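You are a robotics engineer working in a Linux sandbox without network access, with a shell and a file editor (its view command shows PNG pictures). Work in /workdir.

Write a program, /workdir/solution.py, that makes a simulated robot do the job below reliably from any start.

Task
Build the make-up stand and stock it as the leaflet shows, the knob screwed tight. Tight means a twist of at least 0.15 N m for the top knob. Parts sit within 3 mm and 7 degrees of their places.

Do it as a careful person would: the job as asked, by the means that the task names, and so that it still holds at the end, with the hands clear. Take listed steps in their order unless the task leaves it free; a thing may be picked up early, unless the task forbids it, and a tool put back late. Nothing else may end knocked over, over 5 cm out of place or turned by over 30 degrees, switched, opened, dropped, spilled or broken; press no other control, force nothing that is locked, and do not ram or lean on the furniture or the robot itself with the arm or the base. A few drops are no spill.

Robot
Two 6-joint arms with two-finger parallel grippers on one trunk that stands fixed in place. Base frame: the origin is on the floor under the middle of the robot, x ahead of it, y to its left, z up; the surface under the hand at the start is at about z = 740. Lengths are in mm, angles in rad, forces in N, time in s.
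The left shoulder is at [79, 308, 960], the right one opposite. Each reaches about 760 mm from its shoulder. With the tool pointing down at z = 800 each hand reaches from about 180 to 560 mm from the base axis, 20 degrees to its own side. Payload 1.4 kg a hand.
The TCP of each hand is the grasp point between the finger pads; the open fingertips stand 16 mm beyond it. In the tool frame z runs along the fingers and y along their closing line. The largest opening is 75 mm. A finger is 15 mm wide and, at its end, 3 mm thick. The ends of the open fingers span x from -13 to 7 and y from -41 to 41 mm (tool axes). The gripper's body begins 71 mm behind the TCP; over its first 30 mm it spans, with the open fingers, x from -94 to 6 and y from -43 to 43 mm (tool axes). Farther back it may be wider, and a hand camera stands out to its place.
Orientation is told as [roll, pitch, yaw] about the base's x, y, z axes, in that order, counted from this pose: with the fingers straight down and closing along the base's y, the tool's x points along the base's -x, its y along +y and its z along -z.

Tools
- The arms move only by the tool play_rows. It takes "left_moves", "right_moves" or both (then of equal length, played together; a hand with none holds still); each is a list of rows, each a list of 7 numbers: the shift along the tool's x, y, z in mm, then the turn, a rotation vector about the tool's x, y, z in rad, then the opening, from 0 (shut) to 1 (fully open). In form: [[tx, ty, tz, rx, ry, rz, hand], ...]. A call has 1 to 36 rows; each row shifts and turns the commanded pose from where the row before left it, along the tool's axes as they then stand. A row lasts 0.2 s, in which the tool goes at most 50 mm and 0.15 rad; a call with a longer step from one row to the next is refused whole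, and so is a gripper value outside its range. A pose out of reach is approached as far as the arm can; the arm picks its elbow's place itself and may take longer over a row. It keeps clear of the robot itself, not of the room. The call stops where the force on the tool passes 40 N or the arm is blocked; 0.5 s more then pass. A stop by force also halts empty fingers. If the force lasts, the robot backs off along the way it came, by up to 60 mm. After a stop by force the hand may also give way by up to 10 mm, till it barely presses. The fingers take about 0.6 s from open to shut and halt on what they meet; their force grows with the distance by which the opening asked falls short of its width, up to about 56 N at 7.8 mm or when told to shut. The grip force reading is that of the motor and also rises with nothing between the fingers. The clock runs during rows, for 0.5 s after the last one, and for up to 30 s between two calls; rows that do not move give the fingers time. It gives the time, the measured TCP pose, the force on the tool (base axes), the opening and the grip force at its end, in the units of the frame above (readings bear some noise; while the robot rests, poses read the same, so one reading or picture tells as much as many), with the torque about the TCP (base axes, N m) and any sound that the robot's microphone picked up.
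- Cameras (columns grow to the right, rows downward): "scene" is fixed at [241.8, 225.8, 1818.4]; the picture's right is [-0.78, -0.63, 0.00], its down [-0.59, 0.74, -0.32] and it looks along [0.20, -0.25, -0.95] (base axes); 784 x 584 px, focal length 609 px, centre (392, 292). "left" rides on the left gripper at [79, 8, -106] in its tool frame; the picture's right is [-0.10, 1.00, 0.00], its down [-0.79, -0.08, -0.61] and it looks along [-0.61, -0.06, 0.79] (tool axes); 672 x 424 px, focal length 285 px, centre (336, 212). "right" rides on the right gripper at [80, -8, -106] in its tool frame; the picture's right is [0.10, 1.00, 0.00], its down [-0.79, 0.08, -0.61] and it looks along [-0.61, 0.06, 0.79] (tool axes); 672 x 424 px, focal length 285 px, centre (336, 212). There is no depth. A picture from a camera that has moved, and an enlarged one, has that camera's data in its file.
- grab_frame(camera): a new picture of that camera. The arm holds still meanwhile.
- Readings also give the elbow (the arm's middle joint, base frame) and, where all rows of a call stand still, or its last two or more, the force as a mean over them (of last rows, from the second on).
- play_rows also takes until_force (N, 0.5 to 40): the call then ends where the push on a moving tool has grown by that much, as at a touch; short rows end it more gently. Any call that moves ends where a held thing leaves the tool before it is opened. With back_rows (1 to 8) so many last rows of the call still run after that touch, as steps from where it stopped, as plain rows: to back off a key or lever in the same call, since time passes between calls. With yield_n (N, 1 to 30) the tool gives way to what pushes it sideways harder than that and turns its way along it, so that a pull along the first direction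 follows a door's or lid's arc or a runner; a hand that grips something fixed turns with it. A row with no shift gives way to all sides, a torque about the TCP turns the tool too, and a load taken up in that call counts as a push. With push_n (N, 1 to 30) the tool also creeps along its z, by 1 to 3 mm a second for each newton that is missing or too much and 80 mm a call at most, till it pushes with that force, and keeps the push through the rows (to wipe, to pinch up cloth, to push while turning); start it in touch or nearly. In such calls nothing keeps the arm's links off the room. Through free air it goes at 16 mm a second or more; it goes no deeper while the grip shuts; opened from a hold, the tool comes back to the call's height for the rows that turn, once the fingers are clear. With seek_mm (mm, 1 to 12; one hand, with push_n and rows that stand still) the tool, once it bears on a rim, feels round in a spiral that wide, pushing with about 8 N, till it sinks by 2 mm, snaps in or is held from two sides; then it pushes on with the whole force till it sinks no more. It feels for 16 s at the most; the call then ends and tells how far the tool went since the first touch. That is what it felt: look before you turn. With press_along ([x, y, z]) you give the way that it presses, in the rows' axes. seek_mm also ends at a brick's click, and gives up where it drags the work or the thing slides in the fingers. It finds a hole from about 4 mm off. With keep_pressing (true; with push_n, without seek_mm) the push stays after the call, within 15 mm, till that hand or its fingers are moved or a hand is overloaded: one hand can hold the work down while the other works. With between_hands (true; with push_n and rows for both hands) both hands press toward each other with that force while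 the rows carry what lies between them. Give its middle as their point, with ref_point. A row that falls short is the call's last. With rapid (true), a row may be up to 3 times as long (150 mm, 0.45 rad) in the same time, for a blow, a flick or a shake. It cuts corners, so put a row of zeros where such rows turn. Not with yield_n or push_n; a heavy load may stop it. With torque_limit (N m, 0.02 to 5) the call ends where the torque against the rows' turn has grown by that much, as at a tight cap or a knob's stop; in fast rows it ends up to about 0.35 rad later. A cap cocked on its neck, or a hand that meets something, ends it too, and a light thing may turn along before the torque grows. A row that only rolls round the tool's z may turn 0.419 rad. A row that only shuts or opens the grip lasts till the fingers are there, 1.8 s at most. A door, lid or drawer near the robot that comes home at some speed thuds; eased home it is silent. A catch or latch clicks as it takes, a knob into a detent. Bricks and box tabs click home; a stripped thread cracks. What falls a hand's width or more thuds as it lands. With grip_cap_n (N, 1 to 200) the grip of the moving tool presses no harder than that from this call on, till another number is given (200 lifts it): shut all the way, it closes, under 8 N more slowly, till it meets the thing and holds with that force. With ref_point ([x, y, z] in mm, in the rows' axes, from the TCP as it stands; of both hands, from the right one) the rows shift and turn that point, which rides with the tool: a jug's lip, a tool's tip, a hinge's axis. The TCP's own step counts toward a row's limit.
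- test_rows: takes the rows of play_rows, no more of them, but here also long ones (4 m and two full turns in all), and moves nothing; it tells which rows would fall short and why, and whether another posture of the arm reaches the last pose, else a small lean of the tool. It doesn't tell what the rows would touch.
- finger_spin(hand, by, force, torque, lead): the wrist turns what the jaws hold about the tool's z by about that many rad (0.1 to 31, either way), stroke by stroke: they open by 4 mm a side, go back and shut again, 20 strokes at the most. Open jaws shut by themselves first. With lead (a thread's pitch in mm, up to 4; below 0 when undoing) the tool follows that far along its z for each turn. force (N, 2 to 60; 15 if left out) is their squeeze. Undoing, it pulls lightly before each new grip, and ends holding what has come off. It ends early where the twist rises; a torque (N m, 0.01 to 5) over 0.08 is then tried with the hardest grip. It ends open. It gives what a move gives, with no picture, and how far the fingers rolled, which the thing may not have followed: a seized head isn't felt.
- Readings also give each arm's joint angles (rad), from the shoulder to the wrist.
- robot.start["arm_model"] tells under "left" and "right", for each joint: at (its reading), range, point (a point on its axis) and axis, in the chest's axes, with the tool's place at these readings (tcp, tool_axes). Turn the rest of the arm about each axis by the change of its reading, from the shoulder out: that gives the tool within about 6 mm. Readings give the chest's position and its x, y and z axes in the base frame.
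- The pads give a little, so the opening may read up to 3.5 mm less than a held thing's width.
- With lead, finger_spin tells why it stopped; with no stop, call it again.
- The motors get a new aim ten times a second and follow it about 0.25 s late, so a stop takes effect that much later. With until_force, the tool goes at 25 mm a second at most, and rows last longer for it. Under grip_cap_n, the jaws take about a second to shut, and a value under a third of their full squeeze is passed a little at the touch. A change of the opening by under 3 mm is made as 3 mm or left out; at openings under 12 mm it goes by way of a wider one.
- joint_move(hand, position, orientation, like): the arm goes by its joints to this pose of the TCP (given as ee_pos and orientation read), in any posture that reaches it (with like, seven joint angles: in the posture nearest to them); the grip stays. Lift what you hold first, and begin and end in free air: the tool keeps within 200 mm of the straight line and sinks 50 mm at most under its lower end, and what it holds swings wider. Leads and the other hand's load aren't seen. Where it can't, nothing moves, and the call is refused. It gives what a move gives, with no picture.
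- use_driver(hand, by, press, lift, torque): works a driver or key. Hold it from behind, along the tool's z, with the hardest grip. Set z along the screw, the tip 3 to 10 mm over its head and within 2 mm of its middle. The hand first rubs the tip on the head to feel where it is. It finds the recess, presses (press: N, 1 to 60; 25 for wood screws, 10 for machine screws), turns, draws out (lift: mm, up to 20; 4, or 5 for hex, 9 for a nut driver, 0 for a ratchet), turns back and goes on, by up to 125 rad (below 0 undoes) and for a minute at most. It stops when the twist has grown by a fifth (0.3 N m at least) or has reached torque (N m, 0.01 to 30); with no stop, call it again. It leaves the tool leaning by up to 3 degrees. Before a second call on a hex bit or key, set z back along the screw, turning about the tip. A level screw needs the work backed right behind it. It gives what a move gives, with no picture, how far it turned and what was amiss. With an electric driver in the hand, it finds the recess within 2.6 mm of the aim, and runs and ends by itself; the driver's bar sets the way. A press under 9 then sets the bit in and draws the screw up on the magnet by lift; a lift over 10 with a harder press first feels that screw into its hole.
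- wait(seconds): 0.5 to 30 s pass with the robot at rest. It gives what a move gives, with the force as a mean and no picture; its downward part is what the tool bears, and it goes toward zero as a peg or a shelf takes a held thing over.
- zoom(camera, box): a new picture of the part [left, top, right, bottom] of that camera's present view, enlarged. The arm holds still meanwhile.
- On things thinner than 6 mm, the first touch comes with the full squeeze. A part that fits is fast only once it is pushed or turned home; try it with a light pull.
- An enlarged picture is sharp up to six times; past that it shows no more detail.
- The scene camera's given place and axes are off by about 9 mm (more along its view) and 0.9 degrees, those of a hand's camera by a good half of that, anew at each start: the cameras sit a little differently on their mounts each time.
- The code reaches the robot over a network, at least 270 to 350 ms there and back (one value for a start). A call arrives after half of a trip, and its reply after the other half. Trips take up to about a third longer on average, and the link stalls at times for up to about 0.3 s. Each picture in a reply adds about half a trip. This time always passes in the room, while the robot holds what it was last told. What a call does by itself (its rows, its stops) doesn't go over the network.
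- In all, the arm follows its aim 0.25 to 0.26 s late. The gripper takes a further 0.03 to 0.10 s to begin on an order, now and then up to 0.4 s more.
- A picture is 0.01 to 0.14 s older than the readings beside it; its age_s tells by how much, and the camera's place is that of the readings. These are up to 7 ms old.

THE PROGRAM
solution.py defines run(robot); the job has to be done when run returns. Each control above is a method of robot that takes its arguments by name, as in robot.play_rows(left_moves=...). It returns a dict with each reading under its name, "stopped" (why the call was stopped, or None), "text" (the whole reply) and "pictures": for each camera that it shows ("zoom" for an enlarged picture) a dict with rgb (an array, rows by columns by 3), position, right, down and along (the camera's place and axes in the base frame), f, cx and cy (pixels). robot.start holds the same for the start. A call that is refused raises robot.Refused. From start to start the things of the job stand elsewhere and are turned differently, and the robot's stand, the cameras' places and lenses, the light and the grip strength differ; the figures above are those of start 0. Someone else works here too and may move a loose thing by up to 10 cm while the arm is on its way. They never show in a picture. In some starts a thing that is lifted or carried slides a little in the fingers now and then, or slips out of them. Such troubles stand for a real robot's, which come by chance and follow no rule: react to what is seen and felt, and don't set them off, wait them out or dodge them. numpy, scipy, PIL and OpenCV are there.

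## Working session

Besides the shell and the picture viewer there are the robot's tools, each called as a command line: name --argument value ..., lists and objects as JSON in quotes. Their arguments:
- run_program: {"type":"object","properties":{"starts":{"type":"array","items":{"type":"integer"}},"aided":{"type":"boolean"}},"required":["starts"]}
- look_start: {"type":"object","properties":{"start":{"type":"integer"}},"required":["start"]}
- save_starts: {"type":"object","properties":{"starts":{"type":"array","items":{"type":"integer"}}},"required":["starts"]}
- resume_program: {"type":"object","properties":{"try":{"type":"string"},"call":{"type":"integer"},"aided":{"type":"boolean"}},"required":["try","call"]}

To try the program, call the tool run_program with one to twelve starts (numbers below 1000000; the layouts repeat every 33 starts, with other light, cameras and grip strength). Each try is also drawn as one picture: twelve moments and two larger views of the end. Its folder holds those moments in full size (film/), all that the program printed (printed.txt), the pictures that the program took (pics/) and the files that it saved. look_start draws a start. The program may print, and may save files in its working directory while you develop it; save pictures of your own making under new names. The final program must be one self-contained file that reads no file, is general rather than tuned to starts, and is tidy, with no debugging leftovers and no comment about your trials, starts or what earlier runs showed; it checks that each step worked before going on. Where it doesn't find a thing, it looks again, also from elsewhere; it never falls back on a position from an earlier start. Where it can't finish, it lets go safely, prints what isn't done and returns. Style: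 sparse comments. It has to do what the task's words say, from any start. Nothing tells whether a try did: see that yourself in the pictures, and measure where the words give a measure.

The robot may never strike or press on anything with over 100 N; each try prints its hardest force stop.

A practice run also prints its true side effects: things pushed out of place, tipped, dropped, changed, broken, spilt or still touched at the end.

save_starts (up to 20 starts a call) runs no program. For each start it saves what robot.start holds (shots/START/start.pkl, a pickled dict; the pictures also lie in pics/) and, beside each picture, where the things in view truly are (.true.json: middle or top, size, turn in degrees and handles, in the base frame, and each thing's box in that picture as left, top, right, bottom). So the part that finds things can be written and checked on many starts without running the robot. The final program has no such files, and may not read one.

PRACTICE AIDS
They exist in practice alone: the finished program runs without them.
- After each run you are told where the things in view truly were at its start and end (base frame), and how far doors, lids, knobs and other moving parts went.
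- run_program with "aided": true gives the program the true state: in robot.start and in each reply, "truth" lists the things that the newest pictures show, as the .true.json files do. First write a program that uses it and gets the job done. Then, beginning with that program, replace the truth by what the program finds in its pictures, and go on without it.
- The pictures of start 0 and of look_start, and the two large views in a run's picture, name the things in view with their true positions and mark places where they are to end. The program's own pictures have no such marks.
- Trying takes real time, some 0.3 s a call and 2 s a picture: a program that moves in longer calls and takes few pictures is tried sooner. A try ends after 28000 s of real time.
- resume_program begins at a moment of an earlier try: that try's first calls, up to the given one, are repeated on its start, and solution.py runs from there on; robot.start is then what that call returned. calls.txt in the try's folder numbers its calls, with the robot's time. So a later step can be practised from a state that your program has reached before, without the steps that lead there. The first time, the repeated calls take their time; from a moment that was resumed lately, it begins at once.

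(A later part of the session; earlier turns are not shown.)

```bash
cd /workdir && cat src/kin.py src/vis.py
```

```text
from collections import namedtuple

import numpy as np
from scipy.spatial.transform import Rotation as Rot

DOWN = np.diag([-1.0, 1.0, -1.0])
UP = np.array([0.0, 0.0, 1.0])
SIDE = {"left": 1.0, "right": -1.0}
DEG = np.pi / 180


def about(axis, a):
    i, j = (axis + 1) % 3, (axis + 2) % 3
    R = np.zeros(np.shape(a) + (3, 3))
    R[..., axis, axis] = 1
    R[..., i, i] = R[..., j, j] = np.cos(a)
    R[..., j, i] = np.sin(a)
    R[..., i, j] = -R[..., j, i]
    return R


def rx(a):
    return about(0, a)


def ry(a):
    return about(1, a)


def rz(a):
    return about(2, a)


def pose(R=None, p=(0, 0, 0)):
    R = np.eye(3) if R is None else R
    T = np.zeros(np.broadcast_shapes(R.shape[:-2], np.shape(p)[:-1]) + (4, 4))
    T[..., :3, :3], T[..., :3, 3], T[..., 3, 3] = R, p, 1
    return T


def inv(T):
    R = np.swapaxes(T[..., :3, :3], -1, -2)
    return pose(R, -(R @ T[..., :3, 3:])[..., 0])


def apply(T, pts):
    if T.ndim == 2:
        return np.asarray(pts, float) @ T[:3, :3].T + T[:3, 3]
    return np.asarray(pts, float) @ np.swapaxes(T[..., :3, :3], -1, -2) + T[..., None, :3, 3]


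def expm(v):
    return Rot.from_rotvec(np.array(v)).as_matrix()


def logm(R):
    return Rot.from_matrix(R).as_rotvec()


def nudge(T, x):
    x = np.asarray(x, float)
    return T @ pose(expm(x[..., 3:]), x[..., :3])


def offset(A, B):
    D = inv(A) @ B
    return np.concatenate([D[..., :3, 3], logm(D[..., :3, :3])], -1)


def adjoint(T):
    """Turns a twist in T's own axes into the same motion in its parent's."""
    R = T[:3, :3]
    return np.block([[R, np.cross(T[:3, 3], R.T).T], [np.zeros((3, 3)), R]])


def raised(T, height):
    return pose(None, np.multiply.outer(height, UP)) @ T


def heading(T):
    return np.arctan2(T[..., 1, 0], T[..., 0, 0])


def tilt(T):
    return np.arccos(np.clip(T[..., 2, 2], -1, 1))


def norm(v):
    return np.linalg.norm(v, axis=-1)


def wrap(a, period=2 * np.pi):
    return (a + period / 2) % period - period / 2


def tool_axes(yaw, lean):
    """Fingers leaning forward by lean from straight down, closing along a level line."""
    return rz(yaw) @ ry(-np.asarray(lean)) @ DOWN


def read_pose(reply, hand):
    r, p, y = reply[hand + "_orientation"]
    return pose(rz(y) @ ry(p) @ rx(r) @ DOWN, reply[hand + "_ee_pos"])


LOW = np.array([-2.58, -1.535, 0.035, -1.535, 0.035, -2.059])
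HIGH = np.array([3.01, 2.059, 3.054, 1.535, 3.106, 2.059])
UPPER, FORE, WRIST, HAND, OFFSET = 264.0, np.hypot(245.0, 60.0), 74.0, 166.25, 44.0
CRANK = np.arctan2(60.0, 245.0)


def shoulder(hand):
    return np.array([60, 300 * SIDE[hand], 960])


def forward(hand, q):
    """Frames of the six joints' links and of the tool."""
    s, q = SIDE[hand], np.moveaxis(np.asarray(q), -1, 0)
    T1 = pose(rz(-s * q[0]), shoulder(hand))
    T2 = T1 @ pose(ry(q[1]), (20, 0, 0))
    T3 = T2 @ pose(ry(q[2] - np.pi / 2), (0, 0, UPPER))
    T4 = T3 @ pose(ry(q[3]), (245, 0, 60))
    T5 = T4 @ pose(rz(s * (q[4] - np.pi / 2)), (WRIST, 0, 0))
    T6 = T5 @ pose(rx(-s * q[5]))
    return [T1, T2, T3, T4, T5, T6, T6 @ pose(ry(np.pi / 2), (HAND, 0, -OFFSET))]


def solve(hand, T):
    """Joint angles for tool poses (elbow up) and their least distance from a limit; below 0 is out of reach."""
    s = SIDE[hand]
    w = T[..., :3, 3] - HAND * T[..., :3, 2] - OFFSET * T[..., :3, 0] - shoulder(hand)
    turn = np.arctan2(w[..., 1], w[..., 0])
    R = rz(-turn) @ T[..., :3, :3]
    swing = np.arcsin(np.clip(R[..., 1, 2], -1, 1))
    pitch = np.arctan2(-R[..., 2, 2], R[..., 0, 2])
    roll = rz(-swing) @ ry(-pitch) @ R @ ry(-np.pi / 2)
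    a = norm(w[..., :2]) - 20 - WRIST * np.cos(pitch)
    b = w[..., 2] + WRIST * np.sin(pitch)
    d = np.hypot(a, b)
    bend = np.arccos(np.clip((d * d - UPPER ** 2 - FORE ** 2) / (2 * UPPER * FORE), -1, 1))
    q1 = np.arctan2(a, b) - np.arctan2(FORE * np.sin(bend), UPPER + FORE * np.cos(bend))
    q2 = bend + CRANK
    q = np.stack([-s * turn, q1, q2, pitch - q1 - q2 + np.pi / 2, np.pi / 2 + s * swing,
                  -s * np.arctan2(roll[..., 2, 1], roll[..., 1, 1])], -1)
    return q, np.minimum(np.minimum(q - LOW, HIGH - q).min(-1) - 0.07, (UPPER + FORE - d) / 100)
from copy import copy
from functools import cached_property, lru_cache
from itertools import permutations

import cv2
import numpy as np
from kin import *

CHANNELS = {"light": (1 / 3, 1 / 3, 1 / 3), "green": (-1, 2, -1), "red": (1.2, -1.2, 0), "gold": (0.6, 0.6, -1.2)}
NAMES = list(CHANNELS)
CUBE = np.array([(x, y, z) for x in (-1, 1) for y in (-1, 1) for z in (-1, 1)], float)
# Ranges of brightness, red over green and green over blue.
TINTS = {"white": ((1.15, 9), (-0.1, 0.1), (-0.1, 0.1)), "pink": ((0.25, 9), (0.09, 0.6), (-0.1, 0.16)),
         "red": ((0, 1.2), (0.5, 9), (-0.2, 0.18)), "navy": ((0, 0.6), (-0.25, 0.15), (-9, -0.05)),
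         "gold": ((0.2, 9), (0.04, 0.45), (0.17, 9)), "green": ((0.15, 9), (-9, -0.07), (0.03, 9))}


class View:
    """One picture with its lens; T is the camera's given pose, mask marks what the robot hides."""

    def __init__(self, pic, white=None):
        self.rgb = np.asarray(pic["rgb"])
        self.h, self.w = self.rgb.shape[:2]
        self.f = float(pic["f"])
        self.c = np.array([pic["cx"], pic["cy"]], float) - 0.5
        axes = np.array([pic["right"], pic["down"], pic["along"]], float).T
        self.T = pose(Rot.from_matrix(axes).as_matrix(), pic["position"])
        self.mask = np.zeros((self.h, self.w), np.uint8)
        img = self.rgb.astype(np.float32)
        if white is None:
            px = img[::4, ::4].reshape(-1, 3)
            px = px[px.sum(1) >= np.median(px.sum(1))]
            white = np.median(px / (px.mean(1, keepdims=True) + 1), 0) + 1e-3
        self.white = white
        self.img = img / np.float32(white)
        small = cv2.resize(self.img.mean(2), None, fx=0.125, fy=0.125, interpolation=cv2.INTER_AREA)
        self.level = cv2.resize(cv2.GaussianBlur(small, (0, 0), 2.5), (self.w, self.h)) + 10
        self.grey = np.median(small) + 1
        self.cache = {}

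    def project(self, pts):
        pts = np.asarray(pts, float)
        return pts[..., :2] / np.maximum(pts[..., 2:], 1.0) * self.f + self.c

    def ray(self, uv):
        uv = np.asarray(uv, float)
        return np.concatenate([(uv - self.c) / self.f, np.ones(uv.shape[:-1] + (1,))], -1)

    def shows(self, pts, margin=3, masked=True):
        u, v = self.project(pts).T
        ok = (pts[:, 2] > 15) & (u > margin) & (v > margin) & (u < self.w - 1 - margin) & (v < self.h - 1 - margin)
        if masked:
            ok[ok] = self.mask[v[ok].round().astype(int), u[ok].round().astype(int)] == 0
        return ok

    def cover(self, pts, grow):
        """Masks the hull of these points, widened by grow mm."""
        pts = pts[pts[:, 2] > 10]
        if len(pts) > 2:
            hull = cv2.convexHull(np.clip(self.project(pts), -9000, 9000).astype(np.int32))
            cv2.fillConvexPoly(self.mask, hull, 1)
            cv2.polylines(self.mask, [hull], True, 1, int(2 * grow * self.f / np.median(pts[:, 2])) + 3)

    def blot(self, pts, radii):
        for (u, v), z, r in zip(np.clip(self.project(pts), -9000, 9000), pts[:, 2], radii):
            if z > r + 5:
                cv2.circle(self.mask, (int(u), int(v)), int(r * self.f / z) + 1, 1, -1)

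    def tinted(self, pixels, tint):
        r, g, b = np.moveaxis(pixels, -1, 0)
        mean = (r + g + b) / 3
        values = (mean / self.grey, (r - g) / (mean + 8), (g - b) / (mean + 8))
        return np.all([(lo < v) & (v < hi) for v, (lo, hi) in zip(values, TINTS[tint])], 0)

    def stains(self, tint, known):
        """Middles and areas of the patches of a colour, outside the hulls of the known sets of points."""
        blank = copy(self)
        blank.mask = self.mask.copy()
        for pts in known:
            blank.cover(pts, 2)
        found = np.uint8(self.tinted(cv2.GaussianBlur(self.img, (0, 0), 1.2), tint) & (blank.mask == 0))
        found = cv2.morphologyEx(cv2.morphologyEx(found, cv2.MORPH_OPEN, np.ones((3, 3))), cv2.MORPH_CLOSE, np.ones((11, 11)))
        _, _, stats, middles = cv2.connectedComponentsWithStats(found)
        return zip(middles[1:], stats[1:, cv2.CC_STAT_AREA])

    def slopes(self, k, blur):
        if (k, blur) not in self.cache:
            img = cv2.GaussianBlur(self.img @ np.float32(CHANNELS[NAMES[k]]), (0, 0), blur)
            self.cache[k, blur] = cv2.merge(
                [cv2.Sobel(img, cv2.CV_32F, *d) * (blur * 2.5 / 8) / self.level for d in ((1, 0), (0, 1))])
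        return self.cache[k, blur]


def sample(img, uv):
    uv = uv.astype(np.float32)
    return cv2.remap(img, uv[..., 0], uv[..., 1], cv2.INTER_LINEAR, borderMode=cv2.BORDER_CONSTANT)


def table(n, *cols):
    return np.hstack([np.broadcast_to(np.atleast_2d(c), (n, np.atleast_2d(c).shape[1])) for c in cols]).astype(float)


class Shape:
    """Solids, and edges across which a colour channel falls (sign 1), rises (-1) or just changes (0)."""

    def __init__(self, channel="light", sign=1, period=None, soft=0.0):
        self.tubes, self.boxes, self.flanks = [], [], []
        self.marks, self.corners = np.zeros((0, 11)), np.zeros((0, 15))
        self.period, self.soft, self.rough, self.patches = period, soft, None, []
        self.ink(channel, sign)

    def ink(self, channel, sign=1):
        self.pen = (NAMES.index(channel), sign)

    def edge(self, pts, along, out, face, fillet):
        """With a second face, the edge counts only where it forms the outline."""
        if face is None:
            self.marks = np.vstack([self.marks, table(len(pts), pts, along, out, self.pen)])
        else:
            self.corners = np.vstack([self.corners, table(len(pts), pts, along, out, self.pen, face, fillet)])

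    def circle(self, r, z, out=1, face=None, fillet=0.0, at=(0, 0), n=None):
        n = n or int(np.clip(r * 1.5, 24, 90))
        a = (np.arange(n) + 0.5) * 2 * np.pi / n
        u = np.c_[np.cos(a), np.sin(a), 0 * a]
        self.edge(u * r + (*at, z), np.cross(UP, u), u * out if np.isscalar(out) else out + 1e-3 * u,
                  face and face * UP, fillet)

    def line(self, a, b, out, n=5, face=None, fillet=0.0):
        a, b = np.asarray(a, float), np.asarray(b, float)
        t = np.linspace(0.12, 0.88, n)[:, None]
        self.edge(a + t * (b - a), (b - a) / norm(b - a), out, face, fillet)

    def square(self, half, z, out=1):
        for k in range(4):
            R = rz(k * np.pi / 2)
            self.line(R @ (half, -half, z), R @ (half, half, z), R[:, 0] * out, 7)

    def tube(self, r, z0, z1, bore=0.0, at=(0, 0)):
        self.tubes.append((*at, z0, z1, r, bore))

    def cup(self, r, z, bore, at=(0, 0)):
        self.tube(r, 0, z, bore, at)
        self.circle(r, z, at=at)
        self.circle(bore, z, -1, at=at)

    def drum(self, r, z0, z1, foot=None, head=None, n=10):
        """A round solid with its flanks, and the outline of each end for which a fillet is given."""
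        self.tube(r, z0, z1)
        self.flanks.append((z0 + 0.12 * (z1 - z0), z1 - 0.12 * (z1 - z0), r, self.pen, n))
        for z, face, fillet in ((z0, -1, foot), (z1, 1, head)):
            if fillet is not None:
                self.circle(r, z, face=face, fillet=fillet, n=max(28, int(r * 1.5)))

    def box(self, middle, half, R=None):
        self.boxes.append((pose(R, middle), np.asarray(half, float)))

    def block(self, middle, half, fillet=0.0, gap=5.0, foot=True):
        """A box with its outline."""
        self.box(middle, half)
        E = np.eye(3)
        for i, j, k in ((0, 1, 2), (1, 2, 0), (2, 0, 1)):
            for a, b in ((1, 1), (1, -1), (-1, 1), (-1, -1)):
                p = middle + a * half[j] * E[j] + b * half[k] * E[k]
                if foot or p[2] >= middle[2]:
                    self.line(p - half[i] * E[i], p + half[i] * E[i], a * E[j], max(3, int(2 * half[i] / gap + 0.3)),
                              b * E[k], fillet)

    def patch(self, tint, r, z0, z1=None):
        """Colour of a round side from z0 to z1, or of a level top at z0."""
        u = rz(np.arange(16) * np.pi / 8)[:, :, 0]
        if z1 is None:
            self.patches.append((tint, np.vstack([u * r, u * r / 2]) + z0 * UP, np.tile(UP, (32, 1))))
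        else:
            self.patches.append((tint, np.vstack([u * r + z * UP for z in np.linspace(z0, z1, 4)]), np.tile(u, (4, 1))))

    @cached_property
    def bounds(self):
        """Radius and height of an upright cylinder that holds the solids."""
        rims = [(np.hypot(x, y) + r, z1) for x, y, _, z1, r, _ in self.tubes]
        for T, half in self.boxes:
            rims += [(np.hypot(x, y), z) for x, y, z in apply(T, CUBE * half)]
        return np.max(rims, 0)

    @cached_property
    def points(self):
        return np.vstack([self.marks[:, :3], self.corners[:, :3]])

    @cached_property
    def skin(self):
        pts = self.points[np.linspace(0, len(self.points) - 1, 50).astype(int)]
        return np.vstack([pts, pts * (1, 1, 0)])

    def outline(self, eye):
        """Rows of point, direction, outward, channel and sign as seen from eye, and which of them exist."""
        C = self.corners
        a, b, fillet = C[:, 6:9], C[:, 11:14], C[:, 14:]
        n = np.cross(C[:, 3:6], eye - C[:, :3] + fillet * (a + b))
        n *= np.sign((n * (a + b)).sum(1, keepdims=True)) / (norm(n)[:, None] + 1e-9)
        rows = [self.marks, np.c_[C[:, :3] + fillet * (n - a - b), C[:, 3:6], n, C[:, 9:11]]]
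        for z0, z1, r, pen, count in self.flanks:
            for side in (-1, 1):
                turn = np.arctan2(eye[1], eye[0]) + side * np.arccos(min(r / (np.hypot(*eye[:2]) + 1e-9), 1.0))
                u = rz(turn)[:, 0]
                rows.append(table(count, u * r + np.linspace(z0, z1, count)[:, None] * UP, UP, u, pen))
        E = np.vstack(rows)
        real = np.ones(len(E), bool)
        real[len(self.marks):][:len(C)] = np.minimum((n * a).sum(1), (n * b).sum(1)) > 0
        return E, real

    def hides(self, pts, eye, grow=0.0):
        d = eye - pts
        length = norm(d)
        d = d / length[:, None]
        d = np.where(np.abs(d) < 1e-9, 1e-9, d)
        hit = np.zeros(len(pts), bool)
        for T, half in self.boxes:
            p, v = (pts - T[:3, 3]) @ T[:3, :3], d @ T[:3, :3] + 1e-12
            a, b = (-half - grow - p) / v, (half + grow - p) / v
            hit |= np.minimum(np.maximum(a, b).min(1), length) - np.maximum(np.minimum(a, b).max(1), 0) > 0.4
        flat = d[:, 0] ** 2 + d[:, 1] ** 2
        for x, y, z0, z1, r, bore in self.tubes:
            p = pts[:, :2] - (x, y)
            mid = -(p * d[:, :2]).sum(1) / flat
            miss = (p * p).sum(1) - mid ** 2 * flat
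            a, b = (z0 - grow - pts[:, 2]) / d[:, 2], (z1 + grow - pts[:, 2]) / d[:, 2]
            lo, hi = np.maximum(np.minimum(a, b), 0), np.minimum(np.maximum(a, b), length)

            def chord(radius):
                w = np.sqrt(np.maximum(radius ** 2 - miss, 0) / flat)
                return np.maximum(np.minimum(hi, mid + w) - np.maximum(lo, mid - w), 0)

            hit |= chord(r + grow - 0.15) - (chord(bore - grow) if bore else 0) > 0.4
        return hit

    def distance(self, pts):
        """Signed distance from the solids."""
        best = np.full(len(pts), np.inf)
        gaps = [np.abs((pts - T[:3, 3]) @ T[:3, :3]) - half for T, half in self.boxes]
        for x, y, z0, z1, r, bore in self.tubes:
            rho = np.hypot(pts[:, 0] - x, pts[:, 1] - y)
            gaps.append(np.c_[np.maximum(rho - r, bore - rho if bore else -r), np.maximum(z0 - pts[:, 2], pts[:, 2] - z1)])
        for g in gaps:
            best = np.minimum(best, norm(np.maximum(g, 0)) + np.minimum(g.max(1), 0))
        return best


def seen_edges(view, shape, T, screens=()):
    """Edges of a shape at T (camera axes) that nothing hides."""
    eye = inv(T)[:3, 3]
    E, real = shape.outline(eye)
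    E = E[real & view.shows(apply(T, E[:, :3]))]
    E = E[~shape.hides(E[:, :3], eye, -shape.soft)]
    for other, U, grow in screens:
        if len(E):
            E = E[~other.hides(apply(inv(U) @ T, E[:, :3]), inv(U)[:3, 3], grow)]
    return E


def colour(view, shape, T, screens=()):
    """How well the picture shows the shape's colours, from 0 to 1."""
    eye, shares = inv(T)[:3, 3], []
    for tint, pts, out in shape.patches:
        P = apply(T, pts)
        ok = view.shows(P) & (((eye - pts) * out).sum(1) > 0.25 * norm(eye - pts)) & ~shape.hides(pts, eye, -1.0)
        for other, U, grow in screens:
            ok &= ~other.hides(apply(inv(U), P), inv(U)[:3, 3], grow)
        if ok.sum() >= 4:
            shares.append(view.tinted(sample(view.img, view.project(P[ok])[:, None]), tint).mean())
    return np.mean(shares) if shares else 0.5 if shape.patches else 1.0


def in_picture(view, E, T):
    P = apply(T, E[:, :3])
    uv = view.project(P)
    along = view.project(P + 0.1 * E[:, 3:6] @ T[:3, :3].T) - uv
    out = view.project(P + 0.1 * E[:, 6:9] @ T[:3, :3].T) - uv
    n = np.c_[-along[:, 1], along[:, 0]] / (norm(along)[:, None] + 1e-9)
    return P, uv, n * np.where((n * out).sum(1) < 0, -1, 1)[:, None]


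def strength(view, E, n, uv, blur):
    """How much each edge shows at the pixels uv (edges by trials), from 0 to 1."""
    out = np.zeros(uv.shape[:2], np.float32)
    for k in np.unique(E[:, 9]).astype(int):
        m = E[:, 9] == k
        g = sample(view.slopes(k, blur), uv[m])
        nx, ny, sign = (a.astype(np.float32)[:, None] for a in (n[m, 0], n[m, 1], E[m, 10]))
        fall = -(g[..., 0] * nx + g[..., 1] * ny)
        fall = np.where(sign == 0, np.abs(fall), np.maximum(fall * sign, 0))
        fall *= (fall ** 2 / (g[..., 0] ** 2 + g[..., 1] ** 2 + 1e-6)) ** 2
        out[m] = fall / (fall + 0.12)
    return out


def match(view, E, T, reach, blur):
    """For each edge the offset of the best nearby step in the picture along its normal, and its weight."""
    P, uv, n = in_picture(view, E, T)
    step = blur * 0.7
    s = np.arange(-np.ceil(reach / step) - 1, np.ceil(reach / step) + 2) * step
    g = strength(view, E, n, uv[:, None] + n[:, None] * s[:, None], blur)
    a, b, c = g[:, :-2], g[:, 1:-1], g[:, 2:]
    peak = np.where((b >= a) & (b > c), b, 0) * np.exp(-(s[1:-1] / reach) ** 2)
    i, k = np.arange(len(E)), peak.argmax(1)
    a, b, c = a[i, k], b[i, k], c[i, k]
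    off = s[1:-1][k] + step * np.clip(0.5 * (a - c) / np.minimum(a - 2 * b + c, -1e-9), -0.5, 0.5)
    return P, uv, n, off, np.where(peak[i, k] > 0.05, b, 0)


def pixel_rates(view, pts, T, n):
    """Pixels along n by which points of a shape move for each unit of its twist."""
    P = apply(T, pts)
    J = np.c_[n, -(n * P[:, :2]).sum(1) / P[:, 2]] * (view.f / P[:, 2:]) @ T[:3, :3]
    return np.c_[J, np.cross(pts, J)]


Fit = namedtuple("Fit", "T quality count info")


def fit(view, shape, T, prior, spread, screens=(), reaches=(5, 3, 2, 2)):
    """Pose of a shape (camera axes) from its edges; spread is the prior's covariance. All edges may lie a bit outward."""
    W = np.zeros((7, 7))
    W[:6, :6], W[6, 6] = np.linalg.inv(spread), (0.25 + 0.1 * view.f / T[2, 3]) ** -2
    swell = 0.0
    for reach in reaches:
        E = seen_edges(view, shape, T, screens)
        if not len(E):
            return Fit(T, 0.0, 0, np.zeros((6, 6)))
        P, uv, n, off, w = match(view, E, T, reach, 1.0 if reach <= 4 else 1.6)
        goal = uv + n * off[:, None]
        for _ in range(3):
            r = ((goal - view.project(apply(T, E[:, :3]))) * n).sum(1) - swell
            J = np.c_[pixel_rates(view, E[:, :3], T, n), np.ones(len(E))]
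            k = w / (1 + (r / (0.4 * reach)) ** 2) ** 2 / (0.4 * reach) ** 2
            H = J.T @ (J * k[:, None]) + W
            step = np.linalg.solve(H, J.T @ (k * r) + W @ np.r_[offset(T, prior), -swell])
            T, swell = nudge(T, step[:6]), swell + step[6]
    good = (np.abs(r) < 1.2 + 0.15 * view.f / P[:, 2]) & (w > 0.15)
    return Fit(T, good.mean(), len(good), (H - W)[:6, :6] - np.outer(H[6, :6], H[6, :6]) / H[6, 6])


def search(view, shape, poses, reach, screens=(), step=2.0, most=200):
    """Slides each pose over the picture by up to reach pixels; gives (score, pose), best first."""
    s = np.arange(-np.ceil(reach / step), np.ceil(reach / step) + 1) * step
    shifts = np.stack(np.meshgrid(s, s), -1).reshape(-1, 2)
    results = []
    for T in poses:
        E = seen_edges(view, shape, T, screens)
        if len(E) < 8:
            continue
        E = E[np.linspace(0, len(E) - 1, min(len(E), most)).astype(int)]
        P, uv, n = in_picture(view, E, T)
        score = strength(view, E, n, uv[:, None] + shifts, max(1.0, 0.6 * step)).sum(0) / (len(E) + 6)
        k = score.argmax()
        centre = P.mean(0)
        moved = T.copy()
        moved[:3, 3] += view.ray(view.project(centre) + shifts[k]) * centre[2] - centre
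        results.append((float(score[k]), moved))
    return sorted(results, key=lambda r: -r[0])


def register(view, shape, prior, spread, screens=(), grain=2.0):
    """Fits a shape after trying out the shifts, and the two other motions, that its spread allows."""
    E = seen_edges(view, shape, prior, screens)
    if len(E) < 10:
        return Fit(prior, 0.0, 0, np.zeros((6, 6)))
    values, axes = np.linalg.eigh(spread)
    L = axes * np.sqrt(np.maximum(values, 0))
    _, _, n = in_picture(view, E, prior)
    du, dv = (pixel_rates(view, E[:, :3], prior, np.tile(e, (len(E), 1))) @ L for e in np.eye(2))
    reach = 3 * max(norm(du.mean(0)), norm(dv.mean(0)))
    _, sizes, ways = np.linalg.svd((n[:, :1] * (du - du.mean(0)) + n[:, 1:] * (dv - dv.mean(0))) / np.sqrt(len(E)), False)
    counts = np.minimum((2.5 * sizes[:2] / (1.5 * grain) + 0.3).astype(int), (8, 2))
    starts = [prior]
    if reach > 4 or counts.any():
        grid = np.stack(np.meshgrid(*(np.arange(-k, k + 1) * 2.5 / (k + 0.5) for k in counts)), -1).reshape(-1, 2)
        found = search(view, shape, nudge(prior, grid @ ways[:2] @ L.T), min(reach, 120), screens, max(grain, reach / 22))
        starts = [T for score, T in found[:3] if score > 0.85 * found[0][0]] or starts
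    fits = [fit(view, shape, T, prior, spread, screens, (7, 5, 3, 2, 2) if reach > 20 else (5, 3, 2, 2)) for T in starts]
    return max(fits, key=lambda f: f.quality - 0.004 * surprise(offset(prior, f.T), spread))


def surprise(x, spread):
    return x @ np.linalg.solve(spread, x)


def scan(view, shape, camera, low, high, z, yaws=(0.0,), step=2.0, most=90):
    """Tries a shape all over a level rectangle; gives (score, pose in the world), best first."""
    V, results = inv(camera), []
    blocks = [(np.asarray(low, float), np.asarray(high, float))]
    while blocks:
        low, high = blocks.pop()
        middle = np.r_[(low + high) / 2, z]
        far = norm(middle - camera[:3, 3])
        k = (high - low).argmax()
        if high[k] - low[k] > max(0.16 * far, 30):
            blocks += [(low, np.where(np.arange(2) == k, middle[:2], high)), (np.where(np.arange(2) == k, middle[:2], low), high)]
            continue
        pitch = max(step * far / view.f, 2.0)
        xs, ys = (np.arange(a + pitch / 2, b + pitch / 2, pitch) for a, b in zip(low, high))
        grid = np.stack(np.meshgrid(xs, ys, [z], indexing="ij"), -1).reshape(-1, 3)
        shifts = ((grid - middle) @ V[:3, :3].T).astype(np.float32)
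        for yaw in yaws:
            T = V @ pose(rz(yaw), middle)
            E, real = shape.outline(inv(T)[:3, 3])
            E = E[real & (apply(T, E[:, :3])[:, 2] > 20)]
            E = E[~shape.hides(E[:, :3], inv(T)[:3, 3], -shape.soft)]
            if len(E) < 8 or not view.shows(apply(T, E[:, :3]), -60, False).any():
                continue
            E = E[np.linspace(0, len(E) - 1, min(len(E), most)).astype(int)]
            P, _, n = in_picture(view, E, T)
            uv = view.project(P[:, None] + shifts)
            clear = sample(1 - view.mask, uv)
            score = (strength(view, E, n, uv, min(round(0.6 * pitch * view.f / far, 0), 3.0)) * clear).sum(0) / (0.7 * clear.sum(0) + 0.3 * len(E))
            score = score.reshape(len(xs), len(ys)).astype(np.float32)
            peaks = np.flatnonzero(score >= cv2.dilate(score, np.ones((7, 7), np.uint8)))
            for i in peaks[np.argsort(-score.flat[peaks])][:4]:
                results.append((float(score.flat[i]), pose(rz(yaw), grid[i])))
    return sorted(results, key=lambda r: -r[0])
```

```bash
cd /workdir && cat src/shapes.py src/rig.py
```

```text
from vis import *

TABLE = 740.0
QUARTER = np.pi / 2


def large_tier(detail=True):
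    s = Shape(period=QUARTER if detail else None)
    s.tube(88, 0, 4)
    s.cup(88, 20, 84)
    if not detail:
        return s
    s.rough = large_tier(False)
    s.box((0, 0, 10), (13, 13, 10))
    s.square(12.8, 20.3)
    s.square(6.4, 20.3, -1)
    for k in range(4):
        R = rz(k * QUARTER)
        s.cup(23.1, 9, 20.15, (R @ rz(np.pi / 4) @ (56, 0, 0))[:2])
        for a, b in ((13, 26.2), (67.7, 84)):
            for side in (-1, 1):
                s.box(R @ ((a + b) / 2, side * 4.7, 9), ((b - a) / 2, 1.8, 9), R)
                s.line(R @ (a, side * 6.6, 20.4), R @ (b, side * 6.6, 20.4), R[:, 1] * side, 4)
                s.line(R @ (a, side * 2.9, 17.9), R @ (b, side * 2.9, 17.9), -R[:, 1] * side, 4)
    return s


def small_tier(detail=True):
    s = Shape(period=QUARTER if detail else None)
    s.tube(73, 0, 4)
    s.circle(73, 4)
    if not detail:
        return s
    s.rough = small_tier(False)
    s.box((0, 0, 13), (14, 14, 13))
    s.square(13.9, 26)
    s.square(6.3, 26, -1)
    for k in range(8):
        r, bore = (14.3, 11.0) if k % 2 else (17.85, 14.5)
        s.cup(r, 17.5, bore, (rz(k * np.pi / 4) @ (53, 0, 0))[:2])
    return s


def base(detail=True):
    s = Shape("light", 0, QUARTER if detail else None, soft=0.6)
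    s.drum(65, 0, 12, foot=1, head=1, n=3)
    s.ink("gold")
    s.drum(3.9, 118, 132, head=1, n=6)
    s.patch("gold", 6, 25, 110)
    if detail:
        s.rough = base(False)
        s.block(np.array((0, 0, 65)), (5.8, 5.8, 53), 0.5, 3)
    else:
        s.drum(7, 12, 118, n=40)
    return s


def jar():
    s = Shape("red", soft=1)
    s.drum(19.3, 0, 24.3, foot=2)
    s.circle(19.6, 24.3, UP)
    s.ink("light")
    s.drum(19.55, 24.3, 38, head=2, n=5)
    s.circle(18.9, 37.6, n=20)
    s.patch("white", 15, 38)
    s.patch("pink", 19.3, 6, 20)
    return s


def varnish():
    s = Shape("red", soft=1)
    s.drum(13.3, 0, 34, foot=2, head=3)
    s.circle(8.3, 35.4, UP)
    s.ink("light", 0)
    s.drum(8.2, 34, 68, head=1, n=7)
    s.patch("white", 5, 68)
    s.patch("red", 13.3, 18, 31)
    s.patch("red", 11.5, 34.5)
    return s


def lipstick():
    s = Shape("light", -1, soft=1)
    s.drum(10.05, 0, 72, foot=1, head=1.5, n=18)
    s.ink("gold")
    s.circle(10.2, 23.1, -UP)
    s.circle(10.2, 28.9, UP)
    s.patch("navy", 10, 36, 66)
    s.patch("navy", 7, 72)
    return s


def knob():
    s = Shape("gold", soft=1)
    s.drum(10.7, 0, 17, foot=0.5, n=6)
    s.drum(14.2, 17, 30, head=2.5, n=6)
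    s.patch("gold", 14.2, 19, 27)
    s.patch("gold", 10, 30)
    return s


def panel():
    s = Shape("green", period=np.pi, soft=0.6)
    s.block(38 * UP, (34.55, 2.4, 38), 1)
    return s


RACK_SLOTS = [pose(None, (0, 38 * (k - 1.5), 8)) for k in range(4)]


@lru_cache
def rack(full=()):
    s = Shape("gold", period=np.pi, soft=0.6)
    s.block(4 * UP, (29.8, 70, 4), 0.5)
    for slot in RACK_SLOTS:
        s.ink("light", 0)
        for side in (-1, 1):
            s.box(slot[:3, 3] + (0, side * 6.1, 3), (30, 2.7, 11))
            for y, out in ((3.4, -1), (8.8, 1)):
                s.line(*apply(slot, [(-30, side * y, 14), (30, side * y, 14)]), (0, side * out, 0), 6)
    s.ink("green")
    for k in full:
        s.block(RACK_SLOTS[k][:3, 3] + 38 * UP, (34.55, 2.4, 38), 1, foot=False)
    return s


def leaflet():
    s = Shape("light", 1, 2 * np.pi)
    R = ry(0.455)
    s.box(R @ (10, 0, 152), (10, 208, 156), R)
    s.line((0, -270, 0), (0, 270, 0), -R[:, 2], 40)
    s.ink("light", 0)
    for side in (-1, 1):
        s.line(R @ (0, side * 204, -30), R @ (0, side * 204, 330), (0, side, 0), 25)
    return s


SHAPES = {"large tier": large_tier(), "small tier": small_tier(), "base": base(), "jar": jar(), "varnish": varnish(),
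          "lipstick": lipstick(), "knob": knob(), "panel": panel(), "rack": rack(), "leaflet": leaflet()}

# One finger, along the tool's z: thickness, and x of the back edge. The front edge stays near x = 7.
FINGER_Z = np.array([-66, -50, -40, -30, -22, -15, -8, 0, 7, 13, 16.0])
FINGER_THICK = np.array([26, 20.56, 16.54, 12.47, 9.21, 6.36, 5.08, 3.75, 2.55, 1.6, 1.5])
FINGER_BACK = np.array([-94, -64, -51, -42.4, -36, -30.4, -24.8, -18.45, -12.3, -7, -4.0])


def finger_outline(gap):
    s = Shape("light", -1)
    for side in (-1, 1):
        front = np.c_[7.2 - 0.012 * FINGER_Z, side * (gap / 2 + FINGER_THICK), FINGER_Z][1:-1]
        back = np.c_[FINGER_BACK, side * (gap / 2 + np.maximum(-FINGER_Z, 0) / 26), FINGER_Z][3:-1]
        for pts, out in ((front, (0, side, 0)), (back, (-1, 0, 0))):
            for a, b in zip(pts, pts[1:]):
                s.line(a, b, out, 4)
        s.line((4.6, side * (gap / 2 + 0.3), 16), (4.6, side * (gap / 2 + 1.3), 16), UP, 6)
    return s


def finger_hulls(gap):
    """Convex pieces of the gripper as its own camera sees it."""
    hulls = [np.array([(x, y, z) for x in (8, -90) for y in (-45, 45) for z in (-58, -100)], float)]
    for side in (-1, 1):
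        for part in (slice(0, 6), slice(5, 11)):
            z, t, back = FINGER_Z[part], FINGER_THICK[part], FINGER_BACK[part]
            front = np.where(z > 14, 4.6, 7.5)
            hulls.append(np.vstack([np.c_[x, side * (gap / 2 + y), z] for x, y in ((front, 0 * t), (front, t), (back, 0 * t))]))
    return hulls


@lru_cache(64)
def gripper_balls(gap):
    """Rows of place and radius that fill the fingers, the gripper's body and its camera."""
    z = np.r_[16, 13, 10, 7, 4:-31:-4, -34:-67:-6]
    thick, back = np.interp(z, FINGER_Z, FINGER_THICK), np.interp(z, FINGER_Z, FINGER_BACK)
    rows = []
    for zk, t, b in zip(z, thick, back):
        for x in np.linspace(b, 7 if zk < 14 else 4.6, 3 if zk > 0 else 5):
            rows += [(x, side * (gap / 2 + y), zk, 0) for side in (-1, 1) for y in ((t,) if t < 3 else (0, t))]
    rows += [(x, side * (gap / 2 + y), -57, 4) for x in (-92, -80, -68) for y in (4, 18) for side in (-1, 1)]
    rows += [(x, y, zk, 14) for x in np.linspace(-82, -6, 5) for y in np.linspace(-40, 40, 5) for zk in (-76, -95)]
    rows += [(x, y, -118, 9) for x in range(10, 75, 12) for y in (-6, 6)]
    rows += [(*p, 5) for p in apply(pose(ry(-0.66), (87, 0, -115)), np.mgrid[-1:2, -1:2, -1:2].reshape(3, -1).T * (8, 16, 8))]
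    return np.array(rows, float)


# For each link, rows of place and radius.
LINK_BALLS = {1: [(0, 0, z, 52) for z in np.linspace(-20, UPPER, 7)],
              2: [(x, 0, min(x, 60), 44) for x in np.linspace(0, 245, 8)],
              3: [(20, 0, 20, 40), (74, 0, 55, 40), (74, 0, 0, 40)],
              5: [(30, 0, 0, 38), (60, 0, 0, 42)]}


def link_balls(frames):
    return (np.concatenate([apply(frames[k], np.array(b)[:, :3]) for k, b in LINK_BALLS.items()], -2),
            np.array([row[3] for b in LINK_BALLS.values() for row in b], float))
"""Development only: logging around the job."""
import pickle,os,time,traceback
import job as J
from job import *
from draw import overlay
np.set_printoptions(precision=1,suppress=True,linewidth=200)
NM={'jar':'night cream jar','varnish':'nail varnish bottle','lipstick':'navy lipstick','panel':'divider panel'}
F=[None];ST={'calls':0,'pics':0,'t':0,'truth':[]}
def log(*a):
    if F[0] is None: F[0]=open('log.txt','w')
    print(*a,file=F[0],flush=True)
class Proxy:
    def __init__(s,robot): s.r=robot;s.start=robot.start;s.Refused=robot.Refused
    def __getstate__(s): return {}
    def __getattr__(s,name):
        if name.startswith('__'): raise AttributeError(name)
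        def call(**kw):
            ST['calls']+=1
            try: r=getattr(s.r,name)(**kw)
            except s.Refused as e: log('REFUSED',name,str(e)[:300]);raise
            ST['t']=r.get('time_s',ST['t'])
            if r.get('truth'): ST['truth']=r['truth']
            if name in('grab_frame','zoom'):
                ST['pics']+=1;ST['pic']=list(r['pictures'].values())[0]
            else:
                h=kw.get('hand') or('left' if 'left_moves' in kw else 'right');o={k:np.round(v,2) for k,v in kw.items() if not k.endswith('moves') and name!='joint_move' and k!='hand'}
                log(f"  c{ST['calls']} t{r['time_s']:.0f} {name[:4]} {h[0]} n{len(kw.get(h+'_moves',()))}",np.array(r[h+'_ee_pos']),'F',np.array(r[h+'_ft_force']),'tz',r[h+'_ft_torque'][2],'gap',r[h+'_finger_gap'],r[h+'_finger_force'],o or '',r['stopped'] or '',*[l for l in r['text'].split('\n') if not l.startswith(('left joints allow','right joints allow','time_s','left_','right_','chest','truth','stopped','stops so far'))])
            return r
        return call
class TWorld(World):
    def view(s,camera,pic):
        v=super().view(camera,pic);v.items=[];v.notes=[];v.n=ST['pics'];v.cam=camera
        os.makedirs('snap',exist_ok=True);keep=s.lenses
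        s.lenses={k:type('L',(),{})and None for k in keep}
        pickle.dump((s,camera,{k:x for k,x in pic.items()},v.white,v.grey),open(f'snap/{v.n:03d}.pkl','wb'));s.lenses=keep
        return v
    def trace(s,view,thing,*a):
        if isinstance(thing,str):
            q,tint,score,T=a
            if q>.42 and tint>.3: view.notes.append(f"?{thing[:3]}:{q:.2f}/{tint:.1f}/{score:.2f}")
            return
        shape,T,S,f,screens=a
        if f.count>=15:
            view.items.append((shape,f.T,screens));d=(view.eye.pose()[:3,:3]@(f.T-T)[:3,3])
            view.notes.append(f"{thing.kind[:3]}{'*' if isinstance(thing.parent,Frame) and not isinstance(thing.parent,Thing) else ''}:{f.quality:.2f}/{f.count}/s{surprise(offset(T,f.T),S):.0f}/d{norm(d):.1f}")
    def flush(s,view):
        if view.notes:
            log(f'  p{view.n}',view.cam,f'f{view.f:.0f}',' '.join(view.notes));view.notes=[]
        im=overlay(view,view.items);im[view.mask>0]=im[view.mask>0]//4*3;os.makedirs('ov',exist_ok=True);cv2.imwrite(f'ov/{view.n:03d}.jpg',im)
    def look(s,view,things=None):
        r=super().look(view,things);s.flush(view);return r
    def discover(s,patches,*a):
        super().discover(patches,*a)
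        for v,_,_ in patches: s.flush(v)
J.World=TWorld
def truth_of(thing):
    tr=ST['truth'];tr=tr['things'] if isinstance(tr,dict) else tr
    c=[x for x in tr if x['name']==NM.get(thing.kind,thing.kind)]
    return min(c,key=lambda x:norm(np.array(x['centre'])-thing.middle())) if c else None
class TJob(Job):
    def say(s,*w): log('##',f"c{ST['calls']} t{ST['t']:.0f}",*w)
    def mark(s):
        os.makedirs('ck',exist_ok=True);pickle.dump((s,dict(ST,pic=None)),open(f"ck/{ST['calls']}.pkl",'wb'));log('CHECKPOINT',ST['calls'],'real %.0f'%(time.time()-T0[0]))
T0=[time.time()]
def start(robot,body,resume=None):
    T0[0]=time.time();p=Proxy(robot)
    if resume:
        j,st=pickle.load(open('/workdir/runs/%s/ck/%d.pkl'%resume,'rb'));ST.update(st);j.world.robot=p
        for a in j.arms.values(): a.robot=p
        for t in j.world.things: t.shape=SHAPES[t.kind];t.missed=getattr(t,'missed',0)
        for k,v in j.seats.items():
            for s in v: s.tipped=k=='panel';s.rest=np.eye(4)
        j.examined=[]
    else: j=TJob(p)
    try: body(j)
    except Exception: log(traceback.format_exc());print(traceback.format_exc()[-200:])
    for h in j.world.hands.values(): log(h.name,np.degrees(h.joints.x[:9]),h.tool.parent.T[:3,3])
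    pickle.dump([(t.kind,t.pose()) for t in j.world.things],open('lay.pkl','wb'))
    print('missing',j.world.missing(),'seated',sum(t.seat is not None for t in j.world.things),'real %.0f'%(time.time()-T0[0]),ST['calls'],ST['pics'])
```

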